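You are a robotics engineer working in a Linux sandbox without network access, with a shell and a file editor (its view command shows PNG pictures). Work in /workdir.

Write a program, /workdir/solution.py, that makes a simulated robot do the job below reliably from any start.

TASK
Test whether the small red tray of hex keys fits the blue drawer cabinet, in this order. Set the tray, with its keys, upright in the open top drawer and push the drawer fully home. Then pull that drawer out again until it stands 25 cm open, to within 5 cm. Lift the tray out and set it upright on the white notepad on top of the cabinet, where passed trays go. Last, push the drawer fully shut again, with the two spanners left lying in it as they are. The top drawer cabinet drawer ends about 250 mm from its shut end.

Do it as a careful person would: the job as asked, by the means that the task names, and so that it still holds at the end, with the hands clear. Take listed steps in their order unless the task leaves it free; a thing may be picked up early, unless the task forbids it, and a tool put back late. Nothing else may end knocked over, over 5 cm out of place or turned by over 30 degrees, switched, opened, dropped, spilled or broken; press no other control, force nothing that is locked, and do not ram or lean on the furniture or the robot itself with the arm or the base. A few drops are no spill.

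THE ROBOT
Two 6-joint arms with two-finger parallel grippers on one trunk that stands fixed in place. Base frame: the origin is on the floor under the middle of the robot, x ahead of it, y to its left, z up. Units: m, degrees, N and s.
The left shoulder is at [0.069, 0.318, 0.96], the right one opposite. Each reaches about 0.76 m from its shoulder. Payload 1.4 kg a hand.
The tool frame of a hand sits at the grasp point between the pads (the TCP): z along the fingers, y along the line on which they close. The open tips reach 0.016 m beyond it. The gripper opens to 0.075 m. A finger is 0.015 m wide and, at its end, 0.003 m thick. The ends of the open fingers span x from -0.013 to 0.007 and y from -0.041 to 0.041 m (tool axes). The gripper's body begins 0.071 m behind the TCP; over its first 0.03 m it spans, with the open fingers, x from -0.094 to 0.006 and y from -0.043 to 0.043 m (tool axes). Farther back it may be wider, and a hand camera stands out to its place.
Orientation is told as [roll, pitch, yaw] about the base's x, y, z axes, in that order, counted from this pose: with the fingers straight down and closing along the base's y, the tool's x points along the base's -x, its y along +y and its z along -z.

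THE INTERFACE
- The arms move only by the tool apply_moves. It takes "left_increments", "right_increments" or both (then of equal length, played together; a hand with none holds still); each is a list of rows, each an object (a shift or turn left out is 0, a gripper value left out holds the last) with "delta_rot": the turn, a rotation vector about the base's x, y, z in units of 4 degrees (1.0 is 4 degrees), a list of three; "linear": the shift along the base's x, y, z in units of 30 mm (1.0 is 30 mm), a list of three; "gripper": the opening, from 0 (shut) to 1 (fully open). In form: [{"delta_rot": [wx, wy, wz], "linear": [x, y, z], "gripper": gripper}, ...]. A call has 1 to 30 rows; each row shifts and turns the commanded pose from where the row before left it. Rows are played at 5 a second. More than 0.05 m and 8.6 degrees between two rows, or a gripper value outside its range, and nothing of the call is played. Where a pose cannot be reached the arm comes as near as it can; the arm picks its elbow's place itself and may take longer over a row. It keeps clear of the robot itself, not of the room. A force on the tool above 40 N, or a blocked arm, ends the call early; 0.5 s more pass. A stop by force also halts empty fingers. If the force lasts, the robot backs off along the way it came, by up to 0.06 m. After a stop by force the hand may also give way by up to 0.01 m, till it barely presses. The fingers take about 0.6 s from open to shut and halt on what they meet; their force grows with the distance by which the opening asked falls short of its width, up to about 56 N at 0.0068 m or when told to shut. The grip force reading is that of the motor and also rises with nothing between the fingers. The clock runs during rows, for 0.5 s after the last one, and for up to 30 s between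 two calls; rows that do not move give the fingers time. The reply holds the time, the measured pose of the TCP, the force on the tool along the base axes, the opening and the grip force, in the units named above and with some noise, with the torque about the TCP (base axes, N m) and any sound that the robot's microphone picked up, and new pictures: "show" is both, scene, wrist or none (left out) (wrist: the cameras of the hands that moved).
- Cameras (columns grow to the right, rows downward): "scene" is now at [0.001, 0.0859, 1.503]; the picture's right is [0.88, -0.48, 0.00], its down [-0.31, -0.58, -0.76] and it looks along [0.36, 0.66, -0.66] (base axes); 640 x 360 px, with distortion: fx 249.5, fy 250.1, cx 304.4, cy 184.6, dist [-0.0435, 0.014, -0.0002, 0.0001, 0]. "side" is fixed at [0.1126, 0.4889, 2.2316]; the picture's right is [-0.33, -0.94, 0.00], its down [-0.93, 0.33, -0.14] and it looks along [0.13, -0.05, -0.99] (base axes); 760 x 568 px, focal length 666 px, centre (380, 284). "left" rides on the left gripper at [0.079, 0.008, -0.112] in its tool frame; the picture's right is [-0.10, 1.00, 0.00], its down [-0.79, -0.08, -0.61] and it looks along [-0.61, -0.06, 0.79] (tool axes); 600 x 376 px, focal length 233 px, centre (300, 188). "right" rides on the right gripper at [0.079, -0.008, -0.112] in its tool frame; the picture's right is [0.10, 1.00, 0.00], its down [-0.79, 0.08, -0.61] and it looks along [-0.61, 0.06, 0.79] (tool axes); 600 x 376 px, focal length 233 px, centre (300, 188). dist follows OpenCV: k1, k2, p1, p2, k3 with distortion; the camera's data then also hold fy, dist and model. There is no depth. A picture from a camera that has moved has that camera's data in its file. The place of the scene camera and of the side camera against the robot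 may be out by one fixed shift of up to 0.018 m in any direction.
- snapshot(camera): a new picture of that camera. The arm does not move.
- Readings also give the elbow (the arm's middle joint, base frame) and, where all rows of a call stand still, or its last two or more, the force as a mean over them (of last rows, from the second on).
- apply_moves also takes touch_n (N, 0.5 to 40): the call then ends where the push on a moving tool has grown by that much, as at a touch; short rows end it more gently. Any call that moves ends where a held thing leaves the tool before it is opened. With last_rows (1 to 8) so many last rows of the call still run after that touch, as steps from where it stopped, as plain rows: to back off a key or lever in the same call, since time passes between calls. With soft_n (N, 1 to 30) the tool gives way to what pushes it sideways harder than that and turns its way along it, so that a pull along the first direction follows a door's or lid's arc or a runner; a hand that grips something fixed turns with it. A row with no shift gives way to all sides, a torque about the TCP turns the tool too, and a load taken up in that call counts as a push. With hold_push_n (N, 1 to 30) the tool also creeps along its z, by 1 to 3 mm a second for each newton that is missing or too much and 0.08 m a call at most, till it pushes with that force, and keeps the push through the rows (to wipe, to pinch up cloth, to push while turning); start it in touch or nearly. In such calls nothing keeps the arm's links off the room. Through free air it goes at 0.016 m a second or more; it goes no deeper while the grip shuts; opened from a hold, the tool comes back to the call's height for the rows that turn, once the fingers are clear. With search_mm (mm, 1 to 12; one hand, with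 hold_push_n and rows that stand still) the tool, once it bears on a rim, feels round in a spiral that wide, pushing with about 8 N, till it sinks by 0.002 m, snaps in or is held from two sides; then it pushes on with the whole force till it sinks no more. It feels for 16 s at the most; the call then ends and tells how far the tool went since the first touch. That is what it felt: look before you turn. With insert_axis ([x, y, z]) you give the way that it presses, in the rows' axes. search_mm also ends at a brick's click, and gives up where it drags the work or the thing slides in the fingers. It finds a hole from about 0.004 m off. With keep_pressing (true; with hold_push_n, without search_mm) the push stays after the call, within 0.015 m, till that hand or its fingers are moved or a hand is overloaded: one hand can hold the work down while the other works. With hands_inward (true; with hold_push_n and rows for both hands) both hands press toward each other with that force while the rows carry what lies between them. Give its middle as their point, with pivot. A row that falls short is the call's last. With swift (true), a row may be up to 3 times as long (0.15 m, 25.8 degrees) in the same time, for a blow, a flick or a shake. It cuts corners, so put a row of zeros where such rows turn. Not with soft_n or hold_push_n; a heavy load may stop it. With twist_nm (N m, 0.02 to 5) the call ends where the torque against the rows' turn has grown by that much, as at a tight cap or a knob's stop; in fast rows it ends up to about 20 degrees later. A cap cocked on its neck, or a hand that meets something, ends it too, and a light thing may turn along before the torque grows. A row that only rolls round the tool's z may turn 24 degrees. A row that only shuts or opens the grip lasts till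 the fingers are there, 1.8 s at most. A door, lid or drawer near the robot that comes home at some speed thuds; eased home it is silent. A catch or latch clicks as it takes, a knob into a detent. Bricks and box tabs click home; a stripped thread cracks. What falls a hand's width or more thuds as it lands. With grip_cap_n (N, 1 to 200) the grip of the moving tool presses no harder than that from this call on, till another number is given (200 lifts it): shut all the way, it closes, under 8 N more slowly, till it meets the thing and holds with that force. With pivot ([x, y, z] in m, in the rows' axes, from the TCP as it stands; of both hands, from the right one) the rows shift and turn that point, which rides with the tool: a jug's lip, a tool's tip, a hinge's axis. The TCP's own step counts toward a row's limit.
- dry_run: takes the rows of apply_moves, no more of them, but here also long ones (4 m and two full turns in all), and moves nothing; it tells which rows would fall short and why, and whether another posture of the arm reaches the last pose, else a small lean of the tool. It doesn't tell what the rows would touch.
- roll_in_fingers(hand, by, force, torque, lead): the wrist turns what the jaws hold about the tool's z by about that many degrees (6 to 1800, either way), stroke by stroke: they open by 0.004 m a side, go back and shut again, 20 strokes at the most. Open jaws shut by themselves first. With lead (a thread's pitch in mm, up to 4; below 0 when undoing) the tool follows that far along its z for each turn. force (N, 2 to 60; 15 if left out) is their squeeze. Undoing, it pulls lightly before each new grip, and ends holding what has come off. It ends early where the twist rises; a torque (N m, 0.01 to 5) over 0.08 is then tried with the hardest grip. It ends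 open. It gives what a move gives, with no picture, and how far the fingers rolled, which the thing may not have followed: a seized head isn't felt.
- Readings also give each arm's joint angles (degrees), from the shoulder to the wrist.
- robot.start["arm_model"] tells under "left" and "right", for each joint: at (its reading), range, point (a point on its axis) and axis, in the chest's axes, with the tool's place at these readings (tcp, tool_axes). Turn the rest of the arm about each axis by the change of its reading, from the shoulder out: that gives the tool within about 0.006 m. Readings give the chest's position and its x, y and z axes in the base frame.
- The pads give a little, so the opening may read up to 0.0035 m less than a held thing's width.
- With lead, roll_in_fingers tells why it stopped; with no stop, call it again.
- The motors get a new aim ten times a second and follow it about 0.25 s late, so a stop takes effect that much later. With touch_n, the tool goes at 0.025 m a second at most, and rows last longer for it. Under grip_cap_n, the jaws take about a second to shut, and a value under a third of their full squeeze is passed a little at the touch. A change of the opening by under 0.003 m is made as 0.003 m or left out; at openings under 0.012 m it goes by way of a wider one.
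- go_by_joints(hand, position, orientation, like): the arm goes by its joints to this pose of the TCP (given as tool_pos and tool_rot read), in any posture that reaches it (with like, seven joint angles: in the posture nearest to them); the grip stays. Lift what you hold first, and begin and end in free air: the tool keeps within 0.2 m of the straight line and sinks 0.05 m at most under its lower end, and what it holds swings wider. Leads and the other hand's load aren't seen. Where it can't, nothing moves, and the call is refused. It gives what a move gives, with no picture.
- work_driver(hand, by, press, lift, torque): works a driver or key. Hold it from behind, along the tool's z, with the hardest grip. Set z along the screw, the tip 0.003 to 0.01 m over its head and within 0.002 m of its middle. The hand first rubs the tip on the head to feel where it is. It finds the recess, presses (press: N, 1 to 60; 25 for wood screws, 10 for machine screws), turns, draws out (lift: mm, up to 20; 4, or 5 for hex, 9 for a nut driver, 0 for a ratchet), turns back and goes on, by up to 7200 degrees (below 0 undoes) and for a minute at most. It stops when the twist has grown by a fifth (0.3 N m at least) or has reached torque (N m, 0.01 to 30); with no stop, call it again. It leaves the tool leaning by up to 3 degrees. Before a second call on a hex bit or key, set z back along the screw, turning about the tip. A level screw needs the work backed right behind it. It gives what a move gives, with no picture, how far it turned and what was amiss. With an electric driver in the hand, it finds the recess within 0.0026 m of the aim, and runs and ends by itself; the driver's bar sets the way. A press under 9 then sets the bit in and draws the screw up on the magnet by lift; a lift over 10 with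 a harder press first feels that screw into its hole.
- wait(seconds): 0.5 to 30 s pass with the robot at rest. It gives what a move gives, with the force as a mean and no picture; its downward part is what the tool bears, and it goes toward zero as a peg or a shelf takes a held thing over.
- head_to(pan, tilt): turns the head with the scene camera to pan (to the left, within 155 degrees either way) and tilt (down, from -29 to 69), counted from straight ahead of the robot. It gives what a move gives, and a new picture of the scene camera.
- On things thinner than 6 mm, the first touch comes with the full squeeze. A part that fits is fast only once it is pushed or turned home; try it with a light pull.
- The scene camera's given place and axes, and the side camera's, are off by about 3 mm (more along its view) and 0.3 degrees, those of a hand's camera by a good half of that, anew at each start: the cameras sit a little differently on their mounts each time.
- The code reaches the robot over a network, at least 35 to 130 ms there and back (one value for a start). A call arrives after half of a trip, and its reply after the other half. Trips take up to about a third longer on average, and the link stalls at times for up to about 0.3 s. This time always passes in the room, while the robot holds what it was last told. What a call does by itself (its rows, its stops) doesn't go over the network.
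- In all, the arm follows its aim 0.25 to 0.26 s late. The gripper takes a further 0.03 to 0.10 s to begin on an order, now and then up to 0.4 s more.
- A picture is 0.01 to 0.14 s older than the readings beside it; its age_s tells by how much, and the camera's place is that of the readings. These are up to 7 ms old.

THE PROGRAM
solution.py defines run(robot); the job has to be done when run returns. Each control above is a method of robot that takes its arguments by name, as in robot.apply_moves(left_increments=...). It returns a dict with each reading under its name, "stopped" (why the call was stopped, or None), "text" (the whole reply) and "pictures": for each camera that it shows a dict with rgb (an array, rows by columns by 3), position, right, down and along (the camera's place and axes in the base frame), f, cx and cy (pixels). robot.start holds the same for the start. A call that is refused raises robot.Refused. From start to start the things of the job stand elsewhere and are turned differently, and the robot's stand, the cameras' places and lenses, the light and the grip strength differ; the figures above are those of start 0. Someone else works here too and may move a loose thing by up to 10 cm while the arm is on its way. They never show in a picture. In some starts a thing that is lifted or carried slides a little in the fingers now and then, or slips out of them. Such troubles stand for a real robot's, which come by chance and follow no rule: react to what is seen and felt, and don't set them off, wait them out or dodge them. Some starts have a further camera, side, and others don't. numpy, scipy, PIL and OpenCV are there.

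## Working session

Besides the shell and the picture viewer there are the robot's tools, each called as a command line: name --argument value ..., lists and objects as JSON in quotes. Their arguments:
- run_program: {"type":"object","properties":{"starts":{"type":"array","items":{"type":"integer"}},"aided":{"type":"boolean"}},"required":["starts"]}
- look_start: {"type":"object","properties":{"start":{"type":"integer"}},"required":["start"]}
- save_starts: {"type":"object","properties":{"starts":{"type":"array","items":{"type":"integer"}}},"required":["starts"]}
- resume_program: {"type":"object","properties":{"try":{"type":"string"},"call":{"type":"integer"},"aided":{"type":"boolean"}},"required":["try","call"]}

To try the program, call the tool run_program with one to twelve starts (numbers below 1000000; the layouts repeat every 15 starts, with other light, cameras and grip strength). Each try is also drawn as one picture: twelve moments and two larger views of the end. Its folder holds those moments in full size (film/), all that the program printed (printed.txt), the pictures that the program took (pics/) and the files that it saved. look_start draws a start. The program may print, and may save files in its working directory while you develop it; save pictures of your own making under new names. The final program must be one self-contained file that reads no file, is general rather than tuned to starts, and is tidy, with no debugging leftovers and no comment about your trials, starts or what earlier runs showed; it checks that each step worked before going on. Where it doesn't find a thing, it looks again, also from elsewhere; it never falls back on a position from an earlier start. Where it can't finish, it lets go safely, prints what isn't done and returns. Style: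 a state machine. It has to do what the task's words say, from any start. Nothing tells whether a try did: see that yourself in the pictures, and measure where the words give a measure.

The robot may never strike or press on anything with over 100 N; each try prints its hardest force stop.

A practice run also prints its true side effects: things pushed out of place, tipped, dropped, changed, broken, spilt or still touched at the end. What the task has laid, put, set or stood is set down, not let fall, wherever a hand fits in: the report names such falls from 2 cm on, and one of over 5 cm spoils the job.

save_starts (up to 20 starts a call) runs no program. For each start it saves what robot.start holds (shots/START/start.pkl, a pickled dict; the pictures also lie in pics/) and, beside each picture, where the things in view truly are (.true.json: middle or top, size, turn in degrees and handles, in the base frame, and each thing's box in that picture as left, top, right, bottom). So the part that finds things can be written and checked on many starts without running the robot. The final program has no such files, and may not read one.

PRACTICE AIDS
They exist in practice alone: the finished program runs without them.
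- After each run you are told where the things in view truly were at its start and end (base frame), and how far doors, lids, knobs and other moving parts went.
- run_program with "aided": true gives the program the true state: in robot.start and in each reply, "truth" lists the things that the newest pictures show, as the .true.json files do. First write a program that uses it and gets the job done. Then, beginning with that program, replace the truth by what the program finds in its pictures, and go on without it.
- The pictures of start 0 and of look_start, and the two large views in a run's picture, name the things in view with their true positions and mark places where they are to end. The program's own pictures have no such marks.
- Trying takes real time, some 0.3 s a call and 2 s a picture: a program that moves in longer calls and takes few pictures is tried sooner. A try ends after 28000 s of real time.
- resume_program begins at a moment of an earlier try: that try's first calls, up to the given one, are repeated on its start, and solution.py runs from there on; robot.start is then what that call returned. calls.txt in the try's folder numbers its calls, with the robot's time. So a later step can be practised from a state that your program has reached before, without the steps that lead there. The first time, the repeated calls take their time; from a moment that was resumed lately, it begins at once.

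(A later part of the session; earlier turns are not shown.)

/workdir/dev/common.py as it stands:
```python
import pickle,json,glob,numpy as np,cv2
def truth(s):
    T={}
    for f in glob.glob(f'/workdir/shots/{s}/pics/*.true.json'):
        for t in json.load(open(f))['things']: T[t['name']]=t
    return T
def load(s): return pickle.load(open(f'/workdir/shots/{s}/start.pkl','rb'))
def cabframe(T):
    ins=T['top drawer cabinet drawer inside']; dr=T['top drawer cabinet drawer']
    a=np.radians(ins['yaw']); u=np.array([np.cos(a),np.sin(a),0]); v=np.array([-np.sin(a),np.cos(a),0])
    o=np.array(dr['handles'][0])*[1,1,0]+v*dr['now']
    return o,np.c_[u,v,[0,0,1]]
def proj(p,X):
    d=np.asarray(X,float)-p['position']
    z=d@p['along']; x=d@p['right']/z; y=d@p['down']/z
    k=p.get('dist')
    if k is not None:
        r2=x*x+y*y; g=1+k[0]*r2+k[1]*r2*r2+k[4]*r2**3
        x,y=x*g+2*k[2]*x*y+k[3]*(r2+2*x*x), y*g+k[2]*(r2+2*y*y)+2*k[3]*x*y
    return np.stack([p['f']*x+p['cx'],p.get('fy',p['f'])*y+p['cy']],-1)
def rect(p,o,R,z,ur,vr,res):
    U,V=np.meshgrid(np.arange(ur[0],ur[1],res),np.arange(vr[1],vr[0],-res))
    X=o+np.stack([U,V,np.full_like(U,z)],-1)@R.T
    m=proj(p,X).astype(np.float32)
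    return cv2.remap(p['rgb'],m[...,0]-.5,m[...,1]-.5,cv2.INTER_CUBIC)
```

View /workdir/dev/z.png

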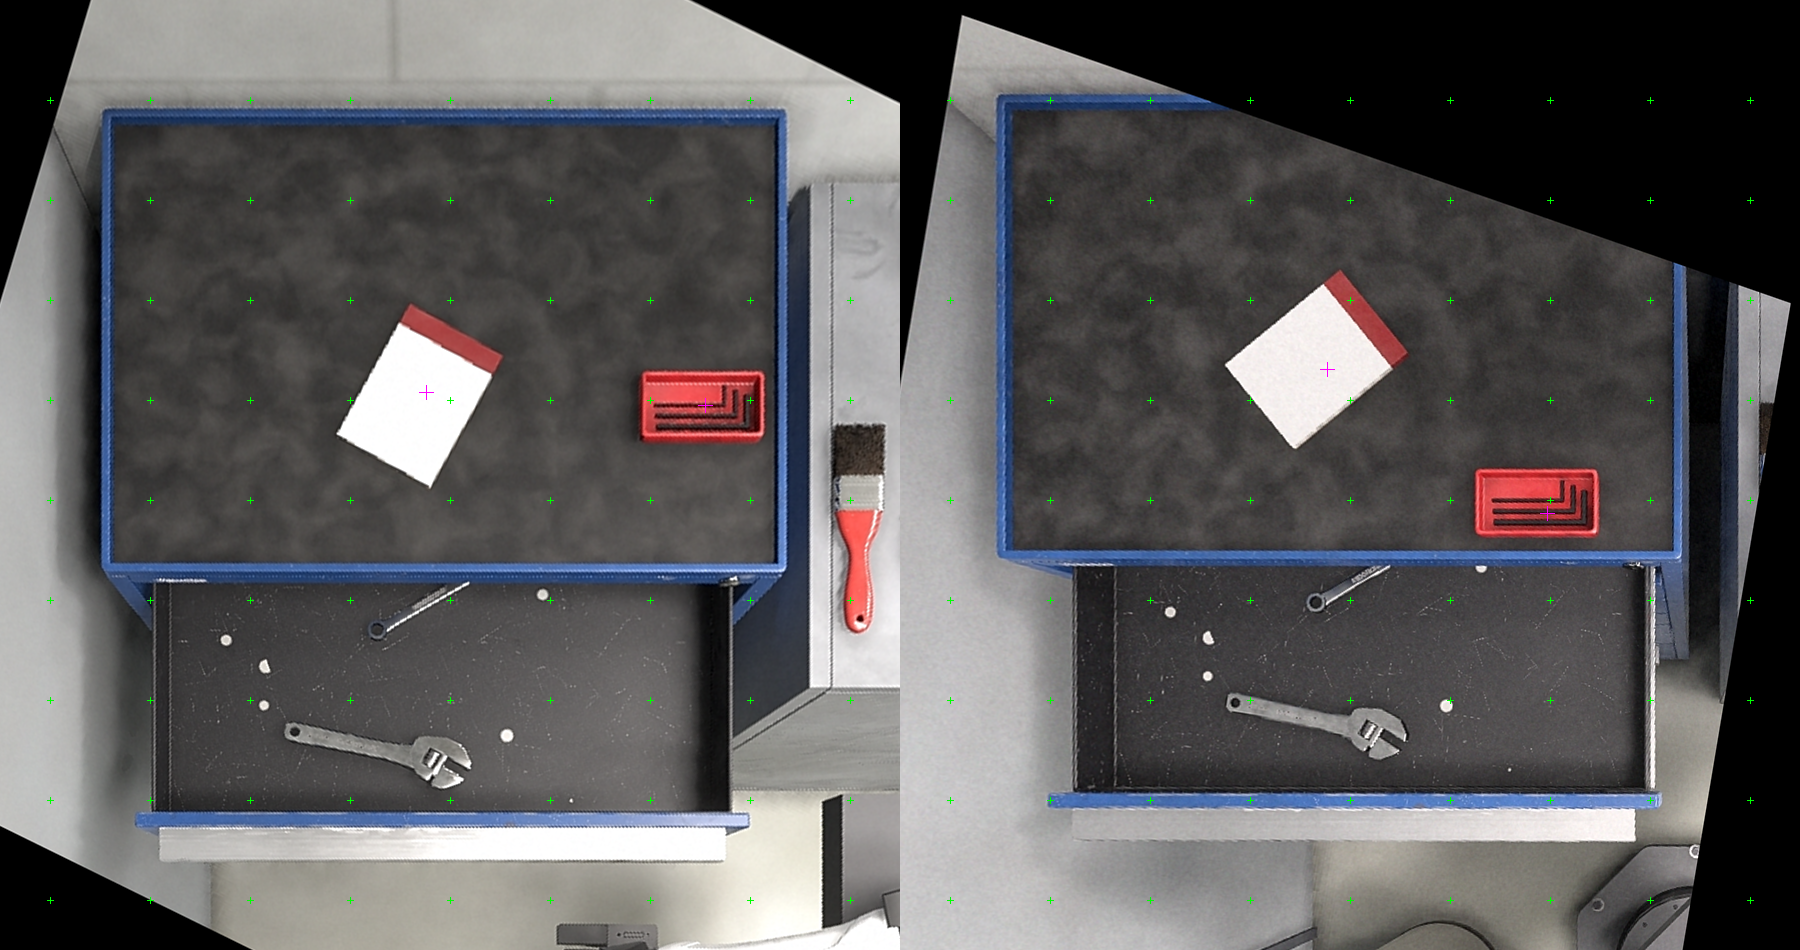

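```bash
cd /workdir; cat > dev/explib.py <<'E'
import numpy as np, pickle, cv2
from scipy.spatial.transform import Rotation as Rot
R0=np.diag([-1.,1,-1])
def rpy(r): return Rot.from_euler('xyz',r,degrees=True).as_matrix()@R0
def torpy(R): return Rot.from_matrix(R@R0).as_euler('xyz',degrees=True)
def tool(head,pitch,roll=0):
    """fingers lean by pitch from straight down toward heading; roll about the fingers"""
    return Rot.from_euler('z',head,degrees=True).as_matrix()@Rot.from_euler('y',-pitch,degrees=True).as_matrix()@R0@Rot.from_euler('z',roll,degrees=True).as_matrix()
class Arm:
    def __init__(s,robot,side):
        s.r=robot;s.side=side;s.last=robot.start
        s.p=np.array(robot.start[side+'_tool_pos']);s.R=rpy(robot.start[side+'_tool_rot']);s.g=1.0
    def meas(s): return np.array(s.last[s.side+'_tool_pos']),rpy(s.last[s.side+'_tool_rot'])
    def rep(s,tag=''):
        p,R=s.meas();L=s.last;k=s.side+'_'
        print(f"{tag:10s} t={L['clock']:.1f} pos",np.round(p,4),'err',np.round((p-s.p)*1000,1),'rerr',np.round(Rot.from_matrix(R@s.R.T).as_rotvec(degrees=True),1),'F',L[k+'contact_force'],'gap',L[k+'finger_gap'],L[k+'grip_force'],'q',L[k+'joint angles'],L['stopped'] or '')
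    def go(s,p=None,R=None,g=None,step=0.03,dstep=6,hold=0,tag='',**kw):
        p=s.p if p is None else np.array(p,float);R=s.R if R is None else R
        if g is not None: s.g=g
        w=Rot.from_matrix(R@s.R.T).as_rotvec(degrees=True);d=p-s.p
        n=max(1,int(np.ceil(max(np.linalg.norm(d)/step,np.linalg.norm(w)/dstep))))
        rows=[{'linear':(d/n/0.03).tolist(),'delta_rot':(w/n/4).tolist(),'gripper':s.g}]*n+[{'gripper':s.g}]*hold
        for i in range(0,len(rows),30):
            s.last=s.r.apply_moves(**{s.side+'_increments':rows[i:i+30]},**kw)
            if s.last['stopped']: break
        s.p,s.R=p,R
        s.rep(tag)
        if s.last['stopped']: print(s.last['text'])
        return s.last
N=[0]
def snap(robot,cam,name,extra=None):
    r=robot.snapshot(camera=cam)
    pickle.dump({'reply':r,'extra':extra},open(f'{name}.pkl','wb'))
    return r
def cab(robot):
    T={t['name']:t for t in robot.start['truth']}
    ins=T['top drawer cabinet drawer inside']; dr=T['top drawer cabinet drawer']
    a=np.radians(ins['yaw']); u=np.array([np.cos(a),np.sin(a),0]); v=np.array([-np.sin(a),np.cos(a),0])
    o=np.array(dr['handles'][0])*[1,1,0]+v*dr['now']
    return T,o,np.c_[u,v,[0,0,1]],ins['yaw']
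E
cat > dev/e1.py <<'E'
def run(robot):
    print(type(robot.start['truth']), [m for m in dir(robot) if not m.startswith('_')])
    T,o,C,yaw=cab(robot)
    a=Arm(robot,'right'); l=Arm(robot,'left')
    a.rep('start')
    a.go(tag='zero');print(a.last['text']);print(a.last.keys())
    a.go(tag='zero');a.go(tag='zero')
    a.go(a.p+[0,0,0.2],tag='up');a.go(tag='zero',hold=3)
    l.go(l.p+[0,0,0.15],tag='lup')
    r=robot.dry_run(right_increments=[{'linear':[15,0,0]}]);print(r)
    a.go([0.35,-0.1,1.15],tool(0,0),tag='show')
    r=robot.head_to(pan=-10,tilt=45);pickle.dump({'reply':r},open('g1.pkl','wb'))
    a.go([0.38,-0.02,1.15],tool(90,80),tag='show2')
    snap(robot,'scene','g2');snap(robot,'side','g2s')
    a.go([0.40,-0.1,1.15],tool(40,80,90),tag='show3')
    snap(robot,'scene','g3');snap(robot,'side','g3s')
    a.go([0.35,-0.2,1.15],tool(0,10),tag='back')
    tr=np.array(T['hex key tray']['centre'])
    for k,(pit,h) in enumerate([(30,0.12),(30,0.06),(40,0.06)]):
        a.go(tr+[0,0,h],tool(yaw+180,pit),tag='tray',hold=2)
        snap(robot,'right',f't{k}')
    snap(robot,'scene','t_scene');snap(robot,'side','t_side')
    pd=np.array(T['notepad']['centre'])
    d=pd-[0.06,-0.3,0];hd=np.degrees(np.arctan2(d[1],d[0]));e=np.array([np.cos(np.radians(hd)),np.sin(np.radians(hd)),0])
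    for rr in (0.55,0.58,0.60,0.61,0.62,0.63,0.65,0.60,0.55):
        a.go(np.array([0.06,-0.3,1.03])+rr*e,tool(hd,50),tag=f'r{rr}',hold=1)
        if rr in(0.55,0.62): snap(robot,'right',f'p{rr}')
    print(a.last['text'])
E
cat dev/explib.py dev/e1.py > solution.py
```

```text
(no output)
```

run_program --starts '[1]' --aided true

```text
start 1: the program ran to its end; ended at 41 s after 36 calls; force stops 1, the hardest at 40 N; side effects: none; picture: runs/003_start1/film.png
truly, at the start (base frame, m): hex key tray middle [0.579, -0.374, 0.969], turned -135.0 degrees; top drawer cabinet drawer inside top [0.643, -0.077, 0.837], turned -135.0 degrees; top drawer cabinet drawer middle [0.577, -0.011, 0.863], slid to 0.25 (shut 0.0, open 0.375); notepad middle [0.774, -0.262, 0.964], turned -170.0 degrees; paint brush middle [0.403, -0.474, 0.868], turned -45.0 degrees; blank flange middle [0.304, -0.544, 0.871], turned -135.0 degrees; 6 mm hex key middle [0.575, -0.373, 0.967], turned -135.0 degrees; 5 mm hex key middle [0.585, -0.375, 0.966], turned -135.0 degrees; 4 mm hex key middle [0.595, -0.376, 0.966], turned -135.0 degrees; adjustable spanner middle [0.603, 0.062, 0.845], turned -147.0 degrees; grease tin middle [0.177, -0.601, 0.877], turned -135.0 degrees; spanner middle [0.678, -0.105, 0.841], turned -103.0 degrees; bronze bush middle [0.057, -0.665, 0.87], turned -135.0 degrees
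truly, at the end (base frame, m): hex key tray middle [0.579, -0.374, 0.969], turned -135.0 degrees; top drawer cabinet drawer inside top [0.643, -0.077, 0.837], turned -135.0 degrees; top drawer cabinet drawer middle [0.577, -0.011, 0.863], slid to 0.25 (shut 0.0, open 0.375); notepad middle [0.774, -0.262, 0.964], turned -170.0 degrees; paint brush middle [0.403, -0.474, 0.868], turned -45.0 degrees; blank flange middle [0.304, -0.544, 0.871], turned -135.0 degrees; 6 mm hex key middle [0.575, -0.373, 0.967], turned -135.0 degrees; 5 mm hex key middle [0.585, -0.375, 0.966], turned -135.0 degrees; 4 mm hex key middle [0.595, -0.376, 0.966], turned -135.0 degrees; grease tin middle [0.177, -0.601, 0.877], turned -135.0 degrees; oil can middle [0.523, -0.721, 0.953], turned -125.0 degrees; measuring jug middle [0.361, -0.813, 0.932], turned 65.0 degrees; adjustable spanner middle [0.603, 0.062, 0.845], turned -147.0 degrees
truly, parts that move: top drawer cabinet drawer slides from 0 (shut) to 375 (open) mm: 250 at the start, 250 to 250 on the way, 250 at the end; second drawer cabinet drawer slides from 0 (shut) to 375 (open) mm: 0 at the start, 0 to 0 on the way, 0 at the end
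 -0.4719  0.937 ] err [-261.2 -206.4  -93. ] rerr [ -2.8  41.8 -27.1] F [6.3, -2.7, 3.9] gap 0.0747 0.0 q [-20.0, 36.0, 0.0, 66.5, 68.0, 100.0, 0.0] stopped in row 2 (right hand): the force on the tool passed its limit at 40 N (the readings are from after the stop); the commanded pose is now the measured one
clock: 38.0
left_tool_pos: [0.4006, 0.3001, 1.0114]
left_tool_rot: [-0.7, -1.6, 0.0]
left_contact_force: [2.6, 0.6, 2.1]
left_moment: [0.01, -0.03, 0.03]
left_finger_gap: 0.075
left_grip_force: 0.0
left_joint angles: [-0.3, 24.9, 0.0, 66.6, 86.9, 89.3, -0.3]
left_elbow: [0.1911, 0.301, 1.1989]
right_tool_pos: [0.4479, -0.4719, 0.937]
right_tool_rot: [-10.0, -9.4, -20.0]
right_contact_force: [6.3, -2.7, 3.9]
right_moment: [0.09, -0.24, 0.09]
right_finger_gap: 0.0747
right_grip_force: 0.0
right_joint angles: [-20.0, 36.0, 0.0, 66.5, 68.0, 100.0, 0.0]
right_elbow: [0.2251, -0.36, 1.1732]
right joints allow a turn about the tool's z of: [120.0, -120.0]
chest position: [-0.0, -0.0001, 0.9599]
chest axes: [[1.0, 0.0002, 0.0002], [-0.0002, 1.0, 0.0], [-0.0002, 0.0, 1.0]]
head pan, tilt: [-10.0, 45.1]
stops so far: 1, the hardest at 40 N
stopped in row 2 (right hand): the force on the tool passed its limit at 40 N (the readings are from after the stop); the commanded pose is now the measured one
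r0.6       t=39.2 pos [ 0.4254 -0.4743  0.9327] err [-233.8 -206.2  -97.3] rerr [ -1.3  36.  -27.5] F [6.9, -2.0, 1.5] gap 0.075 0.1 q [-22.2, 25.5, 0.0, 83.6, 55.8, 97.7, -1.3] 
r0.55      t=40.5 pos [ 0.3758 -0.4772  0.935 ] err [-233.4 -206.4  -95. ] rerr [ -1.4  35.7 -27.5] F [4.3, -0.8, 0.6] gap 0.075 0.0 q [-25.6, 15.2, 0.0, 97.2, 51.8, 96.8, -4.6] 
clock: 40.5
left_tool_pos: [0.4005, 0.3001, 1.0113]
left_tool_rot: [-0.7, -1.5, 0.0]
left_contact_force: [0.9, -0.5, -0.2]
left_moment: [-0.02, -0.03, -0.01]
left_finger_gap: 0.075
left_grip_force: 0.0
left_joint angles: [-0.3, 25.0, 0.0, 66.6, 86.9, 89.3, -0.3]
left_elbow: [0.1911, 0.301, 1.1989]
right_tool_pos: [0.3758, -0.4772, 0.935]
right_tool_rot: [-8.0, -15.2, -20.9]
right_contact_force: [4.3, -0.8, 0.6]
right_moment: [0.03, 0.04, -0.03]
right_finger_gap: 0.075
right_grip_force: 0.0
right_joint angles: [-25.6, 15.2, 0.0, 97.2, 51.8, 96.8, -4.6]
right_elbow: [0.1409, -0.3389, 1.2152]
right joints allow a turn about the tool's z of: [130.0, -110.0]
chest position: [0.0001, 0.0, 0.96]
chest axes: [[1.0, 0.0, 0.0], [0.0, 1.0, 0.0], [0.0, 0.0, 1.0]]
head pan, tilt: [-10.0, 45.1]
stops so far: 1, the hardest at 40 N
```

```bash
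cd /workdir; ls runs/003_start1 runs/003_start1/*/; grep -v '^left_\|^right_\|^chest\|^head\|^clock' runs/003_start1/printed.txt | cut -c1-330; cat runs/003_start1/calls.txt | cut -c1-150 | head -50
```

```text
runs/003_start1:
calls.txt
film
film.png
g1.pkl
g2.pkl
g2s.pkl
g3.pkl
g3s.pkl
p0.55.pkl
p0.62.pkl
pics
printed.txt
solution.py
t0.pkl
t1.pkl
t2.pkl
t_scene.pkl
t_side.pkl

runs/003_start1/film/:
00_0s.png
01_6s.png
02_10s.png
03_10s.png
04_15s.png
05_19s.png
06_25s.png
07_29s.png
08_35s.png
09_35s.png
10_40s.png
11_41s.png

runs/003_start1/pics/:
000_left.json
000_left.png
000_right.json
000_right.png
000_scene.json
000_scene.png
000_side.json
000_side.png
010_scene.json
010_scene.png
012_scene.json
012_scene.png
013_side.json
013_side.png
015_scene.json
015_scene.png
016_side.json
016_side.png
020_right.json
020_right.png
022_right.json
022_right.png
024_right.json
024_right.png
025_scene.json
025_scene.png
026_side.json
026_side.png
028_right.json
028_right.png
034_right.json
034_right.png
040_right.json
040_right.png
<class 'list'> ['Refused', 'start']
start      t=0.0 pos [ 0.3077 -0.3003  0.8846] err [0. 0. 0.] rerr [0. 0. 0.] F [-1.3, -0.4, -0.1] gap 0.075 0.0 q [-0.3, 7.9, 0.0, 118.2, 53.3, 89.7, -0.3] 
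zero       t=0.8 pos [ 0.3077 -0.3005  0.8846] err [ 0.  -0.2  0. ] rerr [ 0.   0.  -0.1] F [1.0, -0.2, -0.2] gap 0.075 0.0 q [-0.3, 7.9, 0.0, 118.2, 53.3, 89.7, -0.3] 
right joints allow a turn about the tool's z of: [120.0, -120.0]
dict_keys(['stopped', 'text', 'clock', 'left_tool_pos', 'left_tool_rot', 'left_contact_force', 'left_mean force', 'left_moment', 'left_finger_gap', 'left_grip_force', 'left_joint angles', 'left_elbow', 'right_tool_pos', 'right_tool_rot', 'right_contact_force', 'right_mean force', 'right_moment', 'right_finger_gap', 'right_grip_f
zero       t=1.7 pos [ 0.3077 -0.3004  0.8846] err [ 0.  -0.1  0. ] rerr [ 0.   0.  -0.1] F [-0.6, 1.1, -0.7] gap 0.075 0.0 q [-0.3, 7.9, 0.0, 118.2, 53.3, 89.7, -0.3] 
zero       t=2.6 pos [ 0.3077 -0.3004  0.8846] err [ 0.  -0.1  0. ] rerr [ 0.   0.  -0.1] F [-0.9, -0.4, 0.2] gap 0.075 0.1 q [-0.3, 7.9, 0.0, 118.2, 53.3, 89.7, -0.3] 
up         t=4.4 pos [ 0.3079 -0.301   1.0341] err [  0.2  -0.7 -50.5] rerr [ 0.  -0.1 -0.1] F [-4.0, -0.8, -2.3] gap 0.075 0.0 q [-0.4, 4.9, 0.0, 87.0, 87.5, 89.7, -0.4] 
zero       t=5.8 pos [ 0.308  -0.3009  1.0342] err [  0.3  -0.6 -50.4] rerr [ 0.  -0.1 -0.1] F [-3.4, -0.4, -2.2] gap 0.075 0.1 q [-0.4, 4.9, 0.0, 87.0, 87.5, 89.7, -0.4] 
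lup        t=7.7 pos [0.3981 0.2998 1.011 ] err [ -0.2   0.  -25.1] rerr [-0.  -0.6  0.1] F [-4.2, -1.0, -2.2] gap 0.075 0.0 q [-0.3, 24.9, 0.0, 66.9, 87.2, 89.3, -0.3] 
{'stopped': None, 'text': 'right hand would fall short: row 1 (row 1: joint 4 at its end (1 is at the shoulder); short by 0.425 m and 0.0 degrees; no clear posture reaches the last pose from here)', 'right hand would fall short': 'row 1 (row 1: joint 4 at its end (1 is at the shoulder); short by 0.425 m and 0.0 degrees; no clear
show       t=8.7 pos [ 0.3107 -0.2933  1.0358] err [ -39.3 -193.3 -114.2] rerr [ 0.4 -1.1  0. ] F [-0.7, -1.5, -0.3] gap 0.075 0.0 q [1.2, 5.1, 0.0, 86.3, 87.4, 89.7, 1.1] 
show2      t=14.4 pos [ 0.3345 -0.2218  1.0343] err [ -45.5 -201.8 -115.7] rerr [ -8.5   8.8 -10. ] F [-0.3, -0.7, 1.4] gap 0.075 0.1 q [-13.8, 4.1, 0.0, 104.8, 87.7, 20.0, -99.2] 
show3      t=18.9 pos [ 0.3556 -0.3006  1.036 ] err [ -44.4 -200.6 -114. ] rerr [ 3.4 13.6  6.4] F [0.9, 2.4, -1.5] gap 0.075 0.0 q [-34.1, -3.4, 0.0, 125.1, 38.3, 18.4, 33.4] 
back       t=23.1 pos [ 0.3073 -0.4018  1.0365] err [ -42.7 -201.8 -113.5] rerr [ -6.7   7.9 -12.1] F [4.6, -3.1, 3.7] gap 0.075 0.1 q [-17.0, 6.3, 0.0, 84.9, 85.2, 97.1, -5.7] 
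tray       t=25.3 pos [ 0.4994 -0.5449  0.9987] err [ -79.6 -170.9  -90.3] rerr [-11.    3.1 -23.2] F [-8.0, 5.1, -6.2] gap 0.075 0.0 q [-29.3, 49.4, 0.0, 29.4, 82.0, 77.8, -50.9] 
tray       t=27.1 pos [ 0.4845 -0.537   0.9235] err [ -94.5 -163.  -105.5] rerr [ -9.2   8.7 -22.7] F [7.1, -3.8, 2.0] gap 0.075 0.0 q [-29.4, 44.8, 0.0, 54.5, 67.5, 77.8, -50.9] 
tray       t=28.7 pos [ 0.484  -0.5362  0.9211] err [ -95.  -162.2 -107.9] rerr [ -6.   12.  -22.6] F [5.4, -2.7, 0.6] gap 0.075 0.0 q [-32.9, 41.9, 0.0, 60.8, 62.3, 67.5, -51.7] 
r0.55      t=31.6 pos [ 0.4802 -0.4719  0.9286] err [-129.  -201.1 -101.4] rerr [  2.1  17.5 -27.6] F [-8.2, -10.8, 6.7] gap 0.074 0.0 q [-21.4, 21.1, 0.0, 94.5, 31.9, 92.7, 2.0] 
r0.58      t=32.7 pos [ 0.4777 -0.471   0.9306] err [-161.5 -201.8  -99.4] rerr [  1.3  23.1 -28.2] F [-24.7, -7.6, 7.0] gap 0.0738 0.0 q [-20.8, 24.9, 0.0, 86.9, 41.1, 94.6, 2.2] 
r0.6       t=33.8 pos [ 0.4764 -0.4707  0.9325] err [-182.8 -202.6  -97.5] rerr [  0.9  27.3 -28.2] F [-28.0, -7.0, 10.2] gap 0.0736 0.0 q [-20.4, 28.4, 0.0, 80.4, 48.3, 95.6, 2.2] 
r0.61      t=34.8 pos [ 0.4758 -0.4709  0.9339] err [-193.3 -203.3  -96.1] rerr [  0.3  29.4 -28.1] F [-29.6, -5.8, 11.6] gap 0.0735 0.1 q [-20.2, 30.2, 0.0, 77.0, 51.8, 96.3, 2.0] 
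r0.62      t=35.9 pos [ 0.4756 -0.4715  0.9351] err [-203.5 -204.5  -94.9] rerr [ -0.3  31.7 -27.8] F [-31.4, -6.3, 10.8] gap 0.0735 0.1 q [-20.0, 32.4, 0.0, 73.0, 55.8, 96.9, 1.6] 
r0.63      t=37.0 pos [ 0.475  -0.4718  0.9367] err [-214.1 -205.3  -93.3] rerr [ -0.9  34.1 -27.6] F [-32.8, -6.8, 11.7] gap 0.0735 0.0 q [-19.8, 34.8, 0.0, 68.6, 60.1, 97.7, 1.4] 
r0.65      t=38.0 pos [ 0.4479 -0.4719  0.937 ] err [-261.2 -206.4  -93. ] rerr [ -2.8  41.8 -27.1] F [6.3, -2.7, 3.9] gap 0.0747 0.0 q [-20.0, 36.0, 0.0, 66.5, 68.0, 100.0, 0.0] stopped in row 2 (right hand): the force on the tool passed its limit at 40 N (the readings are from after the stop); the commanded pose is now the mea
right joints allow a turn about the tool's z of: [120.0, -120.0]
stops so far: 1, the hardest at 40 N
stopped in row 2 (right hand): the force on the tool passed its limit at 40 N (the readings are from after the stop); the commanded pose is now the measured one
r0.6       t=39.2 pos [ 0.4254 -0.4743  0.9327] err [-233.8 -206.2  -97.3] rerr [ -1.3  36.  -27.5] F [6.9, -2.0, 1.5] gap 0.075 0.1 q [-22.2, 25.5, 0.0, 83.6, 55.8, 97.7, -1.3] 
r0.55      t=40.5 pos [ 0.3758 -0.4772  0.935 ] err [-233.4 -206.4  -95. ] rerr [ -1.4  35.7 -27.5] F [4.3, -0.8, 0.6] gap 0.075 0.0 q [-25.6, 15.2, 0.0, 97.2, 51.8, 96.8, -4.6] 
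right joints allow a turn about the tool's z of: [130.0, -110.0]
stops so far: 1, the hardest at 40 N
1 0.8 s apply_moves
2 1.7 s apply_moves
3 2.6 s apply_moves
4 4.4 s apply_moves
5 5.8 s apply_moves
6 7.7 s apply_moves
7 7.8 s dry_run
8 8.7 s apply_moves
9 10.0 s head_to
10 14.4 s apply_moves
11 14.5 s snapshot
12 14.7 s snapshot
13 18.9 s apply_moves
14 19.1 s snapshot
15 19.2 s snapshot
16 23.1 s apply_moves
17 25.3 s apply_moves
18 25.5 s snapshot
19 27.1 s apply_moves
20 27.2 s snapshot
21 28.7 s apply_moves
22 28.8 s snapshot
23 29.0 s snapshot
24 29.1 s snapshot
25 31.6 s apply_moves
26 31.7 s snapshot
27 32.7 s apply_moves
28 33.8 s apply_moves
29 34.8 s apply_moves
30 35.9 s apply_moves
31 36.0 s snapshot
32 37.0 s apply_moves
33 38.0 s apply_moves
34 39.2 s apply_moves
35 40.5 s apply_moves
36 40.6 s snapshot
```

View /workdir/runs/003_start1/film.png

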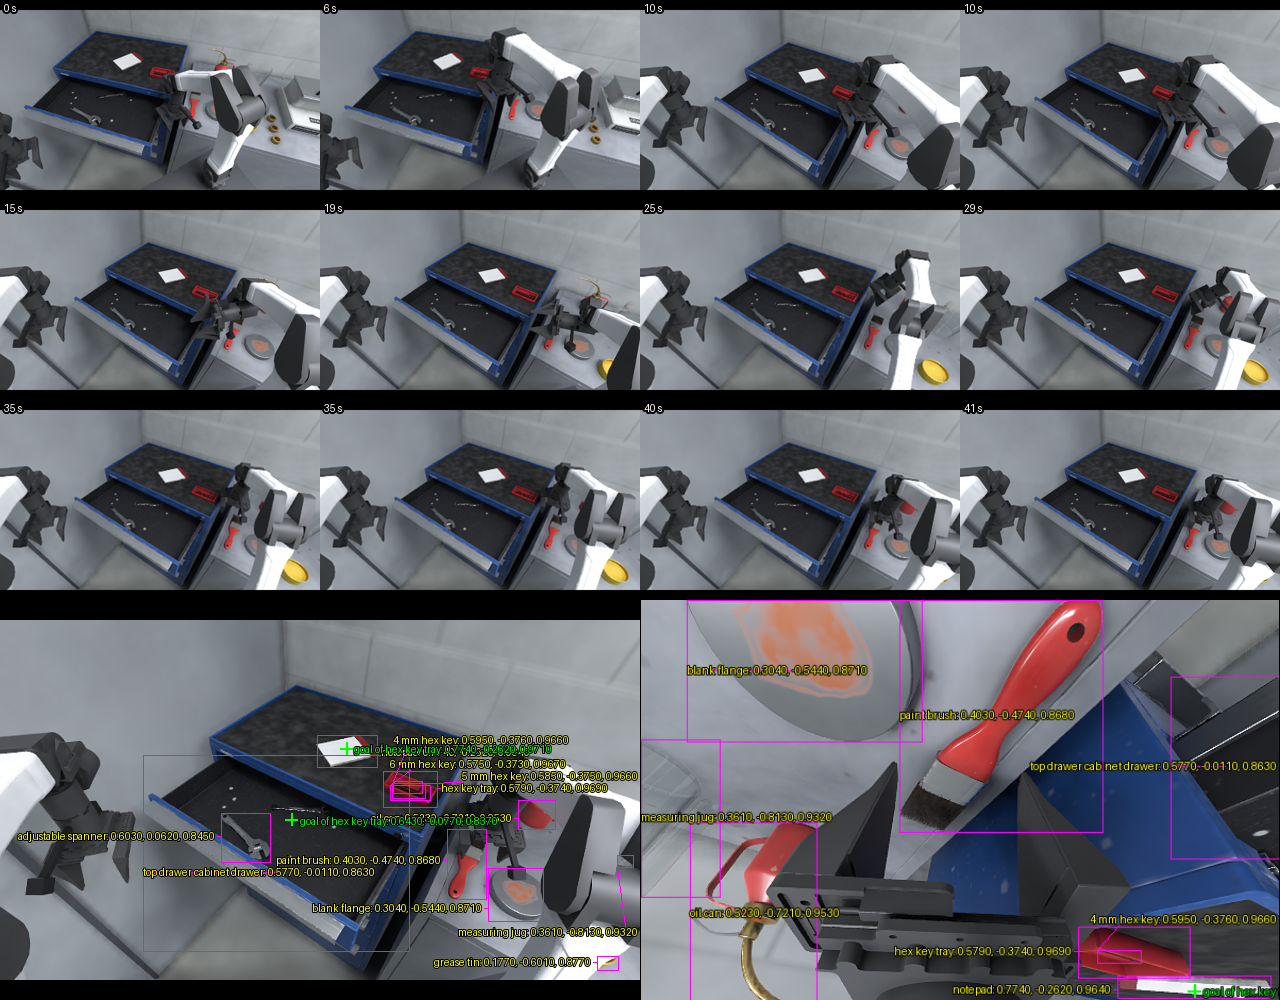

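```bash
cd /workdir; cat > dev/kin.py <<'E'
import numpy as np
from scipy.spatial.transform import Rotation as Rot
def unit(v): return v/np.maximum(np.linalg.norm(v,axis=-1,keepdims=True),1e-12)
class Kin:
    """Forward and inverse kinematics; six angles in degrees."""
    def __init__(s,start,side):
        m=start['arm_model'][side]
        use=[i for i,r in enumerate(m['range']) if r[1]>r[0]]
        s.use=use
        s.at=np.array(m['at'])[use]; s.range=np.array(m['range'])[use]
        chest=np.array(start['chest position'])
        s.pt=np.array(m['point'])[use]+chest; s.ax=unit(np.array(m['axis'])[use])
        s.tcp=np.array(m['tcp'])+chest; s.R=Rot.from_matrix(np.array(m['tool_axes']).T).as_matrix()
    def fk(s,q):
        R=np.eye(3);t=np.zeros(3);pts=[];axs=[]
        for p,a,d in zip(s.pt,s.ax,np.radians(q-s.at)):
            pts.append(R@p+t);axs.append(R@a)
            Q=Rot.from_rotvec(a*d).as_matrix()
            t=t+R@(p-Q@p);R=R@Q
        return R@s.tcp+t,R@s.R,np.array(pts),np.array(axs)
E
python3 - <<'E'
import sys; sys.path.insert(0,'dev')
from common import *; from kin import *
np.set_printoptions(precision=4,suppress=True)
for st in (0,1,3):
  d=load(st)
  for side in('left','right'):
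    k=Kin(d,side)
    p,R,pts,axs=k.fk(np.array([0,0,90,90,90,0.]))
    print(side,p,'\n',np.c_[pts,axs],'\n',R)
E
```

```text
left [0.2812 0.2999 1.0439] 
 [[ 0.0602  0.3     0.9193  0.      0.     -1.    ]
 [ 0.0802  0.3     0.9602  0.0001  1.      0.    ]
 [ 0.0802  0.3     1.2243  0.0001  1.      0.    ]
 [ 0.3252  0.2999  1.2842  0.0001  1.     -0.    ]
 [ 0.3647  0.3     1.2102  1.     -0.     -0.    ]
 [ 0.3252  0.3     1.1749  0.0001 -0.0001  1.    ]] 
 [[-1.     -0.     -0.    ]
 [-0.      1.      0.0001]
 [ 0.      0.0001 -1.    ]]
right [ 0.2812 -0.3     1.0439] 
 [[ 0.0602 -0.3     0.9193  0.      0.      1.    ]
 [ 0.0802 -0.3     0.9602  0.      1.      0.    ]
 [ 0.0802 -0.3     1.2242  0.      1.     -0.    ]
 [ 0.3252 -0.2999  1.2842  0.      1.     -0.    ]
 [ 0.3647 -0.3     1.2102 -1.      0.     -0.    ]
 [ 0.3252 -0.3     1.1749  0.     -0.     -1.    ]] 
 [[-1.      0.      0.    ]
 [ 0.      1.     -0.0001]
 [-0.     -0.0001 -1.    ]]
left [0.2808 0.3    1.0436] 
 [[ 0.0598  0.3     0.9191  0.      0.     -1.    ]
 [ 0.0798  0.3     0.96    0.0001  1.      0.    ]
 [ 0.0798  0.2999  1.224   0.0001  1.      0.    ]
 [ 0.3247  0.3     1.284   0.0001  1.      0.    ]
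 [ 0.3643  0.2999  1.2099  1.     -0.0001  0.0001]
 [ 0.3248  0.3     1.1747 -0.      0.      1.    ]] 
 [[-1.      0.      0.0001]
 [ 0.      1.     -0.    ]
 [-0.0001 -0.     -1.    ]]
right [ 0.2808 -0.3     1.0437] 
 [[ 0.0598 -0.3     0.9191  0.      0.      1.    ]
 [ 0.0798 -0.3     0.96    0.      1.      0.    ]
 [ 0.0798 -0.3     1.224   0.      1.      0.    ]
 [ 0.3248 -0.2999  1.284   0.      1.     -0.    ]
 [ 0.3644 -0.3001  1.21   -1.      0.      0.    ]
 [ 0.3248 -0.3     1.1747 -0.      0.     -1.    ]] 
 [[-1.     -0.     -0.0001]
 [-0.      1.      0.    ]
 [ 0.0001  0.     -1.    ]]
left [0.2807 0.2999 1.0439] 
 [[ 0.0597  0.2999  0.9193  0.      0.     -1.    ]
 [ 0.0797  0.2999  0.9602  0.      1.      0.    ]
 [ 0.0797  0.2999  1.2242  0.      1.      0.    ]
 [ 0.3247  0.2999  1.2842  0.      1.     -0.    ]
 [ 0.3642  0.2999  1.2102  1.     -0.     -0.    ]
 [ 0.3247  0.2999  1.1749  0.0001 -0.      1.    ]] 
 [[-1.      0.     -0.0001]
 [ 0.      1.      0.    ]
 [ 0.0001  0.     -1.    ]]
right [ 0.2807 -0.3     1.0439] 
 [[ 0.0597 -0.3001  0.9193  0.      0.      1.    ]
 [ 0.0797 -0.3     0.9602 -0.0001  1.      0.    ]
 [ 0.0797 -0.3001  1.2242 -0.0001  1.      0.    ]
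 [ 0.3247 -0.3     1.2842 -0.0001  1.      0.    ]
 [ 0.3642 -0.3001  1.2102 -1.      0.     -0.    ]
 [ 0.3247 -0.3001  1.1749  0.      0.0001 -1.    ]] 
 [[-1.     -0.      0.    ]
 [-0.      1.      0.0001]
 [-0.      0.0001 -1.    ]]
```

```bash
cd /workdir; cat > dev/kin.py <<'E'
import numpy as np
from scipy.spatial.transform import Rotation as Rot
UP=np.array([0,0,1.])
def unit(v): return v/np.maximum(np.linalg.norm(v,axis=-1,keepdims=True),1e-12)
def dot(a,b): return (a*b).sum(-1)
L1,L2,BEND,L3=0.264,np.hypot(.245,.06),np.degrees(np.arctan2(.06,.245)),0.074
WT=np.array([0.044,0,0.1663])
class Kin:
    def __init__(s,side):
        s.base=np.array([0.06,0.3 if side=='left' else -0.3,0.96]); s.side=side
        s.lo=np.array([-173 if side=='left' else -148,-88,2,-88,-88,-118.]); s.hi=np.array([148 if side=='left' else 173,118,175,88,88,118.])
    def canon(s,q7):
        q=np.array(q7,float)[[0,1,3,4,5,6]]-[0,0,0,0,90,0]
        return q*[-1,1,1,1,-1,-1] if s.side=='left' else q
    def fk(s,q,links=False):
        q=np.radians(q); c=lambda a:np.cos(a)[...,None]; n=lambda a:np.sin(a)[...,None]
        er=np.stack([np.cos(q[...,0]),np.sin(q[...,0]),0*q[...,0]],-1); et=np.cross(UP,er)
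        d=lambda a:n(a)*er+c(a)*UP
        sh=s.base+0.02*er; el=sh+L1*d(q[...,1]); wr=el+L2*d(q[...,1]+q[...,2]-np.radians(BEND))
        al=q[...,1]+q[...,2]+q[...,3]; W=wr+L3*d(al); a=d(al+np.pi/2)
        z=c(q[...,4])*d(al)-n(q[...,4])*et; x=c(q[...,5])*a+n(q[...,5])*np.cross(z,a)
        R=np.stack([x,np.cross(z,x),z],-1); p=W+R@WT
        return (p,R,sh,el,wr,W) if links else (p,R)
    def ik(s,p,R):
        W=p-R@WT-s.base; q1=np.arctan2(W[...,1],W[...,0]); r=np.hypot(W[...,0],W[...,1])
        er=np.stack([np.cos(q1),np.sin(q1),0*q1],-1); et=np.cross(UP,er); z=R[...,2]; x=R[...,0]
        be=-np.arcsin(np.clip(dot(z,et),-1,1)); al=np.arctan2(dot(z,er),z[...,2])
        al=np.where(al<-np.pi/4,al+2*np.pi,al)
        a=np.cos(al)[...,None]*er-np.sin(al)[...,None]*UP
        q6=np.arctan2(dot(x,np.cross(z,a)),dot(x,a))
        u=r-0.02-L3*np.sin(al); w=W[...,2]-L3*np.cos(al); D=np.hypot(u,w)
        ce=(D*D-L1*L1-L2*L2)/(2*L1*L2); e=np.arccos(np.clip(ce,-1,1))
        q2=np.arctan2(u,w)-np.arctan2(L2*np.sin(e),L1+L2*np.cos(e)); q3=e+np.radians(BEND)
        q=np.degrees(np.stack([q1,q2,q3,al-q2-q3,be,q6],-1))
        return q,L1+L2-D
    def margin(s,q): return np.minimum(q-s.lo,s.hi-q).min(-1)
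E
python3 - <<'E'
import sys; sys.path.insert(0,'dev')
from common import *; from kin import *; from explib import *
np.set_printoptions(precision=4,suppress=True)
import pickle
for f in ('g2','g3','t0','t2'):
    d=pickle.load(open(f'runs/003_start1/{f}.pkl','rb'))['reply']
    print(list(d.keys()) if f=='g2' else '')
    for side in('left','right'):
        if side+'_tool_pos' not in d: continue
        k=Kin(side);q=k.canon(d[side+'_joint angles']);p,R=k.fk(q)
        print(side,p-d[side+'_tool_pos'],torpy(R)-d[side+'_tool_rot'],k.ik(np.array(d[side+'_tool_pos']),rpy(d[side+'_tool_rot']))[0]-q)
d=load(0)
for side in('left','right'):
        k=Kin(side);q=k.canon(d[side+'_joint angles']);p,R=k.fk(q)
        print(side,p-d[side+'_tool_pos'],torpy(R)-d[side+'_tool_rot'],k.ik(np.array(d[side+'_tool_pos']),rpy(d[side+'_tool_rot']))[0]-q)
E
```

```text
['stopped', 'text', 'taken', 'truth', 'pictures']



left [ 0.0001 -0.0001  0.0003] [ 0.0347 -0.0626  0.001 ] [ 0.0091  0.0903 -0.047   0.0168 -0.0385  0.0108]
right [ 0.0003  0.0001 -0.0001] [-0.0021  0.0021 -0.    ] [-0.0186 -0.0678  0.0791 -0.0135 -0.0022 -0.0186]
```

```bash
cd /workdir; python3 - <<'E'
s=open('dev/explib.py').read()
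s=s.replace("""    def go(s,p=None""","""    def joint(s,p,R,g=None,hold=1,tag='',**kw):
        k=Kin(s.side);q0=k.ik(s.p,s.R)[0];q1,sl=k.ik(np.array(p,float),R)
        assert k.margin(q1)>0 and sl>0,(tag,q1,sl)
        n=int(np.ceil(np.abs(q1-q0).max()/4))+1
        P,Rs=k.fk(q0+np.linspace(0,1,n+1)[:,None]*(q1-q0))
        if g is not None: s.g=g
        rows=[{'linear':((P[i+1]-P[i])/0.03).tolist(),'delta_rot':(Rot.from_matrix(Rs[i+1]@Rs[i].T).as_rotvec(degrees=True)/4).tolist(),'gripper':s.g} for i in range(n)]+[{'gripper':s.g}]*hold
        return s.play(rows,P[-1],Rs[-1],tag,**kw)
    def go(s,p=None""")
s=s.replace("""        for i in range(0,len(rows),30):""","""        k=Kin(s.side)
        for t in np.linspace(0,1,10):
            q,sl=k.ik(s.p+t*d,Rot.from_rotvec(w*t,degrees=True).as_matrix()@s.R)
            assert kw.get('force') or (k.margin(q)>0 and sl>0),(tag,q,sl)
        kw.pop('force',0)
        return s.play(rows,p,R,tag,**kw)
    def play(s,rows,p,R,tag,**kw):
        for i in range(0,len(rows),30):""")
s=s.replace("""        if s.last['stopped']: print(s.last['text'])
""","""        ex=[l for l in s.last['text'].split('\\n') if not l.startswith(('left_','right_','chest','head','clock','right joints','left joints','stops so'))]
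        if ex: print('   TEXT',ex)
        if 'now the measured' in s.last['text']: s.p,s.R=s.meas()
""")
s=s.replace("def snap(robot,cam,name,extra=None):","def snap(robot,cam,name,extra=None):\n    extra={k:v for k,v in extra.last.items() if k!='pictures'} if extra else None")
open('dev/explib.py','w').write(s)
E
cat > dev/e1.py <<'E'
def run(robot):
    T,o,C,yaw=cab(robot)
    a=Arm(robot,'right'); l=Arm(robot,'left')
    a.rep('start')
    a.go(a.p+[0,0,0.12],tag='up')
    a.joint([0.38,-0.25,1.15],tool(10,50),tag='up2')
    r=robot.head_to(pan=-10,tilt=45)
    a.joint([0.38,0.02,1.25],tool(90,90),tag='show2')
    snap(robot,'scene','g2',a);snap(robot,'side','g2s',a)
    a.joint([0.38,0.02,1.25],tool(90,90,90),tag='show3')
    snap(robot,'scene','g3',a);snap(robot,'side','g3s',a)
    a.go(g=0,hold=4,tag='shut');snap(robot,'right','g4',a);snap(robot,'scene','g4s',a)
    a.joint([0.42,-0.25,1.15],tool(10,50),g=1,tag='back')
    tr=np.array(T['hex key tray']['centre'])
    for k,(pit,h,b) in enumerate([(50,0.12,0.05),(45,0.06,0.03),(40,0.05,0.03)]):
        a.joint(tr+[0,0,h]+b*C[:,0],tool(yaw+180,pit),tag='tray',hold=2)
        snap(robot,'right',f't{k}',a)
    snap(robot,'scene','t_scene',a);snap(robot,'side','t_side',a)
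    pd=np.array(T['notepad']['centre'])
    d=pd-[0.06,-0.3,0];hd=np.degrees(np.arctan2(d[1],d[0]));e=np.array([np.cos(np.radians(hd)),np.sin(np.radians(hd)),0])
    a.joint(np.array([0.06,-0.3,1.06])+0.55*e,tool(hd,55),tag='r')
    for rr in (0.55,0.58,0.60,0.61,0.62,0.63,0.64,0.65,0.66):
        a.go(np.array([0.06,-0.3,1.03])+rr*e,tool(hd,55),tag=f'r{rr}',hold=1,force=1)
        if rr in(0.55,0.62): snap(robot,'right',f'p{rr}',a)
    snap(robot,'side','p_side',a)
E
cat dev/kin.py dev/explib.py dev/e1.py > solution.py
```

```text
(no output)
```

run_program --starts '[1]' --aided true

```text
start 1: the program crashed; ended at 24 s after 13 calls; force stops 0; side effects: none; picture: runs/004_start1/film.png
truly, at the start (base frame, m): hex key tray middle [0.579, -0.374, 0.969], turned -135.0 degrees; top drawer cabinet drawer inside top [0.643, -0.077, 0.837], turned -135.0 degrees; top drawer cabinet drawer middle [0.577, -0.011, 0.863], slid to 0.25 (shut 0.0, open 0.375); notepad middle [0.774, -0.262, 0.964], turned -170.0 degrees; paint brush middle [0.403, -0.474, 0.868], turned -45.0 degrees; blank flange middle [0.304, -0.544, 0.871], turned -135.0 degrees; 6 mm hex key middle [0.575, -0.373, 0.967], turned -135.0 degrees; 5 mm hex key middle [0.585, -0.375, 0.966], turned -135.0 degrees; 4 mm hex key middle [0.595, -0.376, 0.966], turned -135.0 degrees; adjustable spanner middle [0.603, 0.062, 0.845], turned -147.0 degrees; grease tin middle [0.177, -0.601, 0.877], turned -135.0 degrees; spanner middle [0.678, -0.105, 0.841], turned -103.0 degrees; bronze bush middle [0.057, -0.665, 0.87], turned -135.0 degrees
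truly, at the end (base frame, m): hex key tray middle [0.579, -0.374, 0.969], turned -135.0 degrees; top drawer cabinet drawer inside top [0.643, -0.077, 0.837], turned -135.0 degrees; top drawer cabinet drawer middle [0.577, -0.011, 0.863], slid to 0.25 (shut 0.0, open 0.375); notepad middle [0.774, -0.262, 0.964], turned -170.0 degrees; 6 mm hex key middle [0.575, -0.373, 0.967], turned -135.0 degrees; 5 mm hex key middle [0.585, -0.375, 0.966], turned -135.0 degrees; 4 mm hex key middle [0.595, -0.376, 0.966], turned -135.0 degrees; adjustable spanner middle [0.603, 0.062, 0.845], turned -147.0 degrees; paint brush middle [0.403, -0.474, 0.868], turned -45.0 degrees; spanner middle [0.678, -0.105, 0.841], turned -103.0 degrees; blank flange middle [0.304, -0.544, 0.871], turned -135.0 degrees
truly, parts that move: top drawer cabinet drawer slides from 0 (shut) to 375 (open) mm: 250 at the start, 250 to 250 on the way, 250 at the end
start      t=0.0 pos [ 0.3077 -0.3003  0.8846] err [0. 0. 0.] rerr [0. 0. 0.] F [-1.3, -0.4, -0.1] gap 0.075 0.0 q [-0.3, 7.9, 0.0, 118.2, 53.3, 89.7, -0.3] 
up         t=1.4 pos [ 0.3065 -0.3018  0.9988] err [-1.2 -1.5 -5.8] rerr [ 0.   0.8 -0.2] F [-0.6, 0.6, -3.4] gap 0.075 0.0 q [-0.6, 4.4, 0.0, 95.8, 80.1, 89.7, -0.5] 
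up2        t=3.9 pos [ 0.379  -0.2512  1.1435] err [-1.  -1.2 -6.5] rerr [-0.1  1.4 -0.4] F [-0.8, -1.8, -1.6] gap 0.075 0.1 q [8.1, -15.3, 0.0, 90.4, 56.3, 88.8, -0.9] 
show2      t=9.4 pos [0.3782 0.0173 1.2496] err [-1.8 -2.7 -0.4] rerr [-0.2  0.4 -0.6] F [-3.6, -1.8, -2.9] gap 0.075 0.0 q [25.5, 3.3, 0.0, 84.0, 3.3, 26.1, 0.0] 
show3      t=15.3 pos [0.3761 0.0199 1.2555] err [-3.9 -0.1  5.5] rerr [ 0.3 -1.  -0.3] F [-1.2, 0.4, 0.7] gap 0.075 0.1 q [23.1, 10.3, 0.0, 85.6, -6.6, 23.4, 89.7] 
shut       t=17.7 pos [0.3765 0.02   1.253 ] err [-3.5 -0.   3. ] rerr [ 0.1 -0.6  0.3] F [-2.6, -0.5, -1.5] gap 0.0 45.4 q [23.1, 10.6, 0.0, 85.6, -6.5, 22.8, 89.7] 
back       t=23.6 pos [ 0.4218 -0.2459  1.1496] err [ 1.8  4.1 -0.4] rerr [ 0.6 -0.2  0.1] F [2.7, 1.3, 2.5] gap 0.075 0.1 q [7.5, -7.7, 0.0, 84.2, 53.2, 87.6, -1.2] 
Traceback (most recent call last):
  File "solution.py", line 110, in run
    a.joint(tr+[0,0,h]+b*C[:,0],tool(yaw+180,pit),tag='tray',hold=2)
    ~~~~~~~^^^^^^^^^^^^^^^^^^^^^^^^^^^^^^^^^^^^^^^^^^^^^^^^^^^^^^^^^
  File "solution.py", line 55, in joint
    assert k.margin(q1)>0 and sl>0,(tag,q1,sl)
           ^^^^^^^^^^^^^^^^^^^^^^^
AssertionError: ('tray', array([-23.45510274,  49.93350638,  13.76078511,  92.66921838,
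       -45.44040169, -58.44073139]), np.float64(-0.007926529374262636))
```

```bash
cd /workdir; python3 - <<'E'
import sys; sys.path.insert(0,'dev')
from common import *; from explib import *
def ortho(f,plane,off):
    d=pickle.load(open(f'runs/004_start1/{f}.pkl','rb'));p=list(d['reply']['pictures'].values())[0];e=d['extra']
    P=np.array(e['right_tool_pos']);R=rpy(e['right_tool_rot'])
    res=0.0004
    A,B=np.meshgrid(np.arange(-.30,.06,res),np.arange(-.13,.13,res))
    L=np.stack([B,off+0*A,A],-1) if plane=='xz' else np.stack([off+0*A,B,A],-1)
    m=proj(p,P+L@R.T).astype(np.float32)
    im=cv2.remap(p['rgb'],m[...,0]-.5,m[...,1]-.5,cv2.INTER_CUBIC)[...,::-1]
    im=(255*(im/255.)**0.6).astype(np.uint8).copy()
    for a in np.arange(-.3,.06,.02):
        for b in np.arange(-.12,.13,.02): cv2.drawMarker(im,(int((a+.3)/res),int((b+.13)/res)),(0,0,255) if abs(a)<1e-6 or abs(b)<1e-6 else (0,255,0),0,5)
    print(f,'view dir in tool',np.round(unit(P-p['position'])@R,2),'dist',np.linalg.norm(P-p['position']))
    return im
from kin import unit
cv2.imwrite('dev/z.png',np.vstack([np.hstack([ortho('g3s','xz',0),ortho('g2s','yz',0)]),np.hstack([ortho('g3','xz',0),ortho('g2','xz',0)])]))
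E
```

```text
g3s view dir in tool [ 0.37 -0.91 -0.2 ] dist 0.697793336167665
g2s view dir in tool [ 0.92  0.34 -0.2 ] dist 0.7029504249945369
g3 view dir in tool [-0.79 -0.6   0.09] dist 0.40963329942767096
g2 view dir in tool [ 0.59 -0.8   0.09] dist 0.4145866616281811
```

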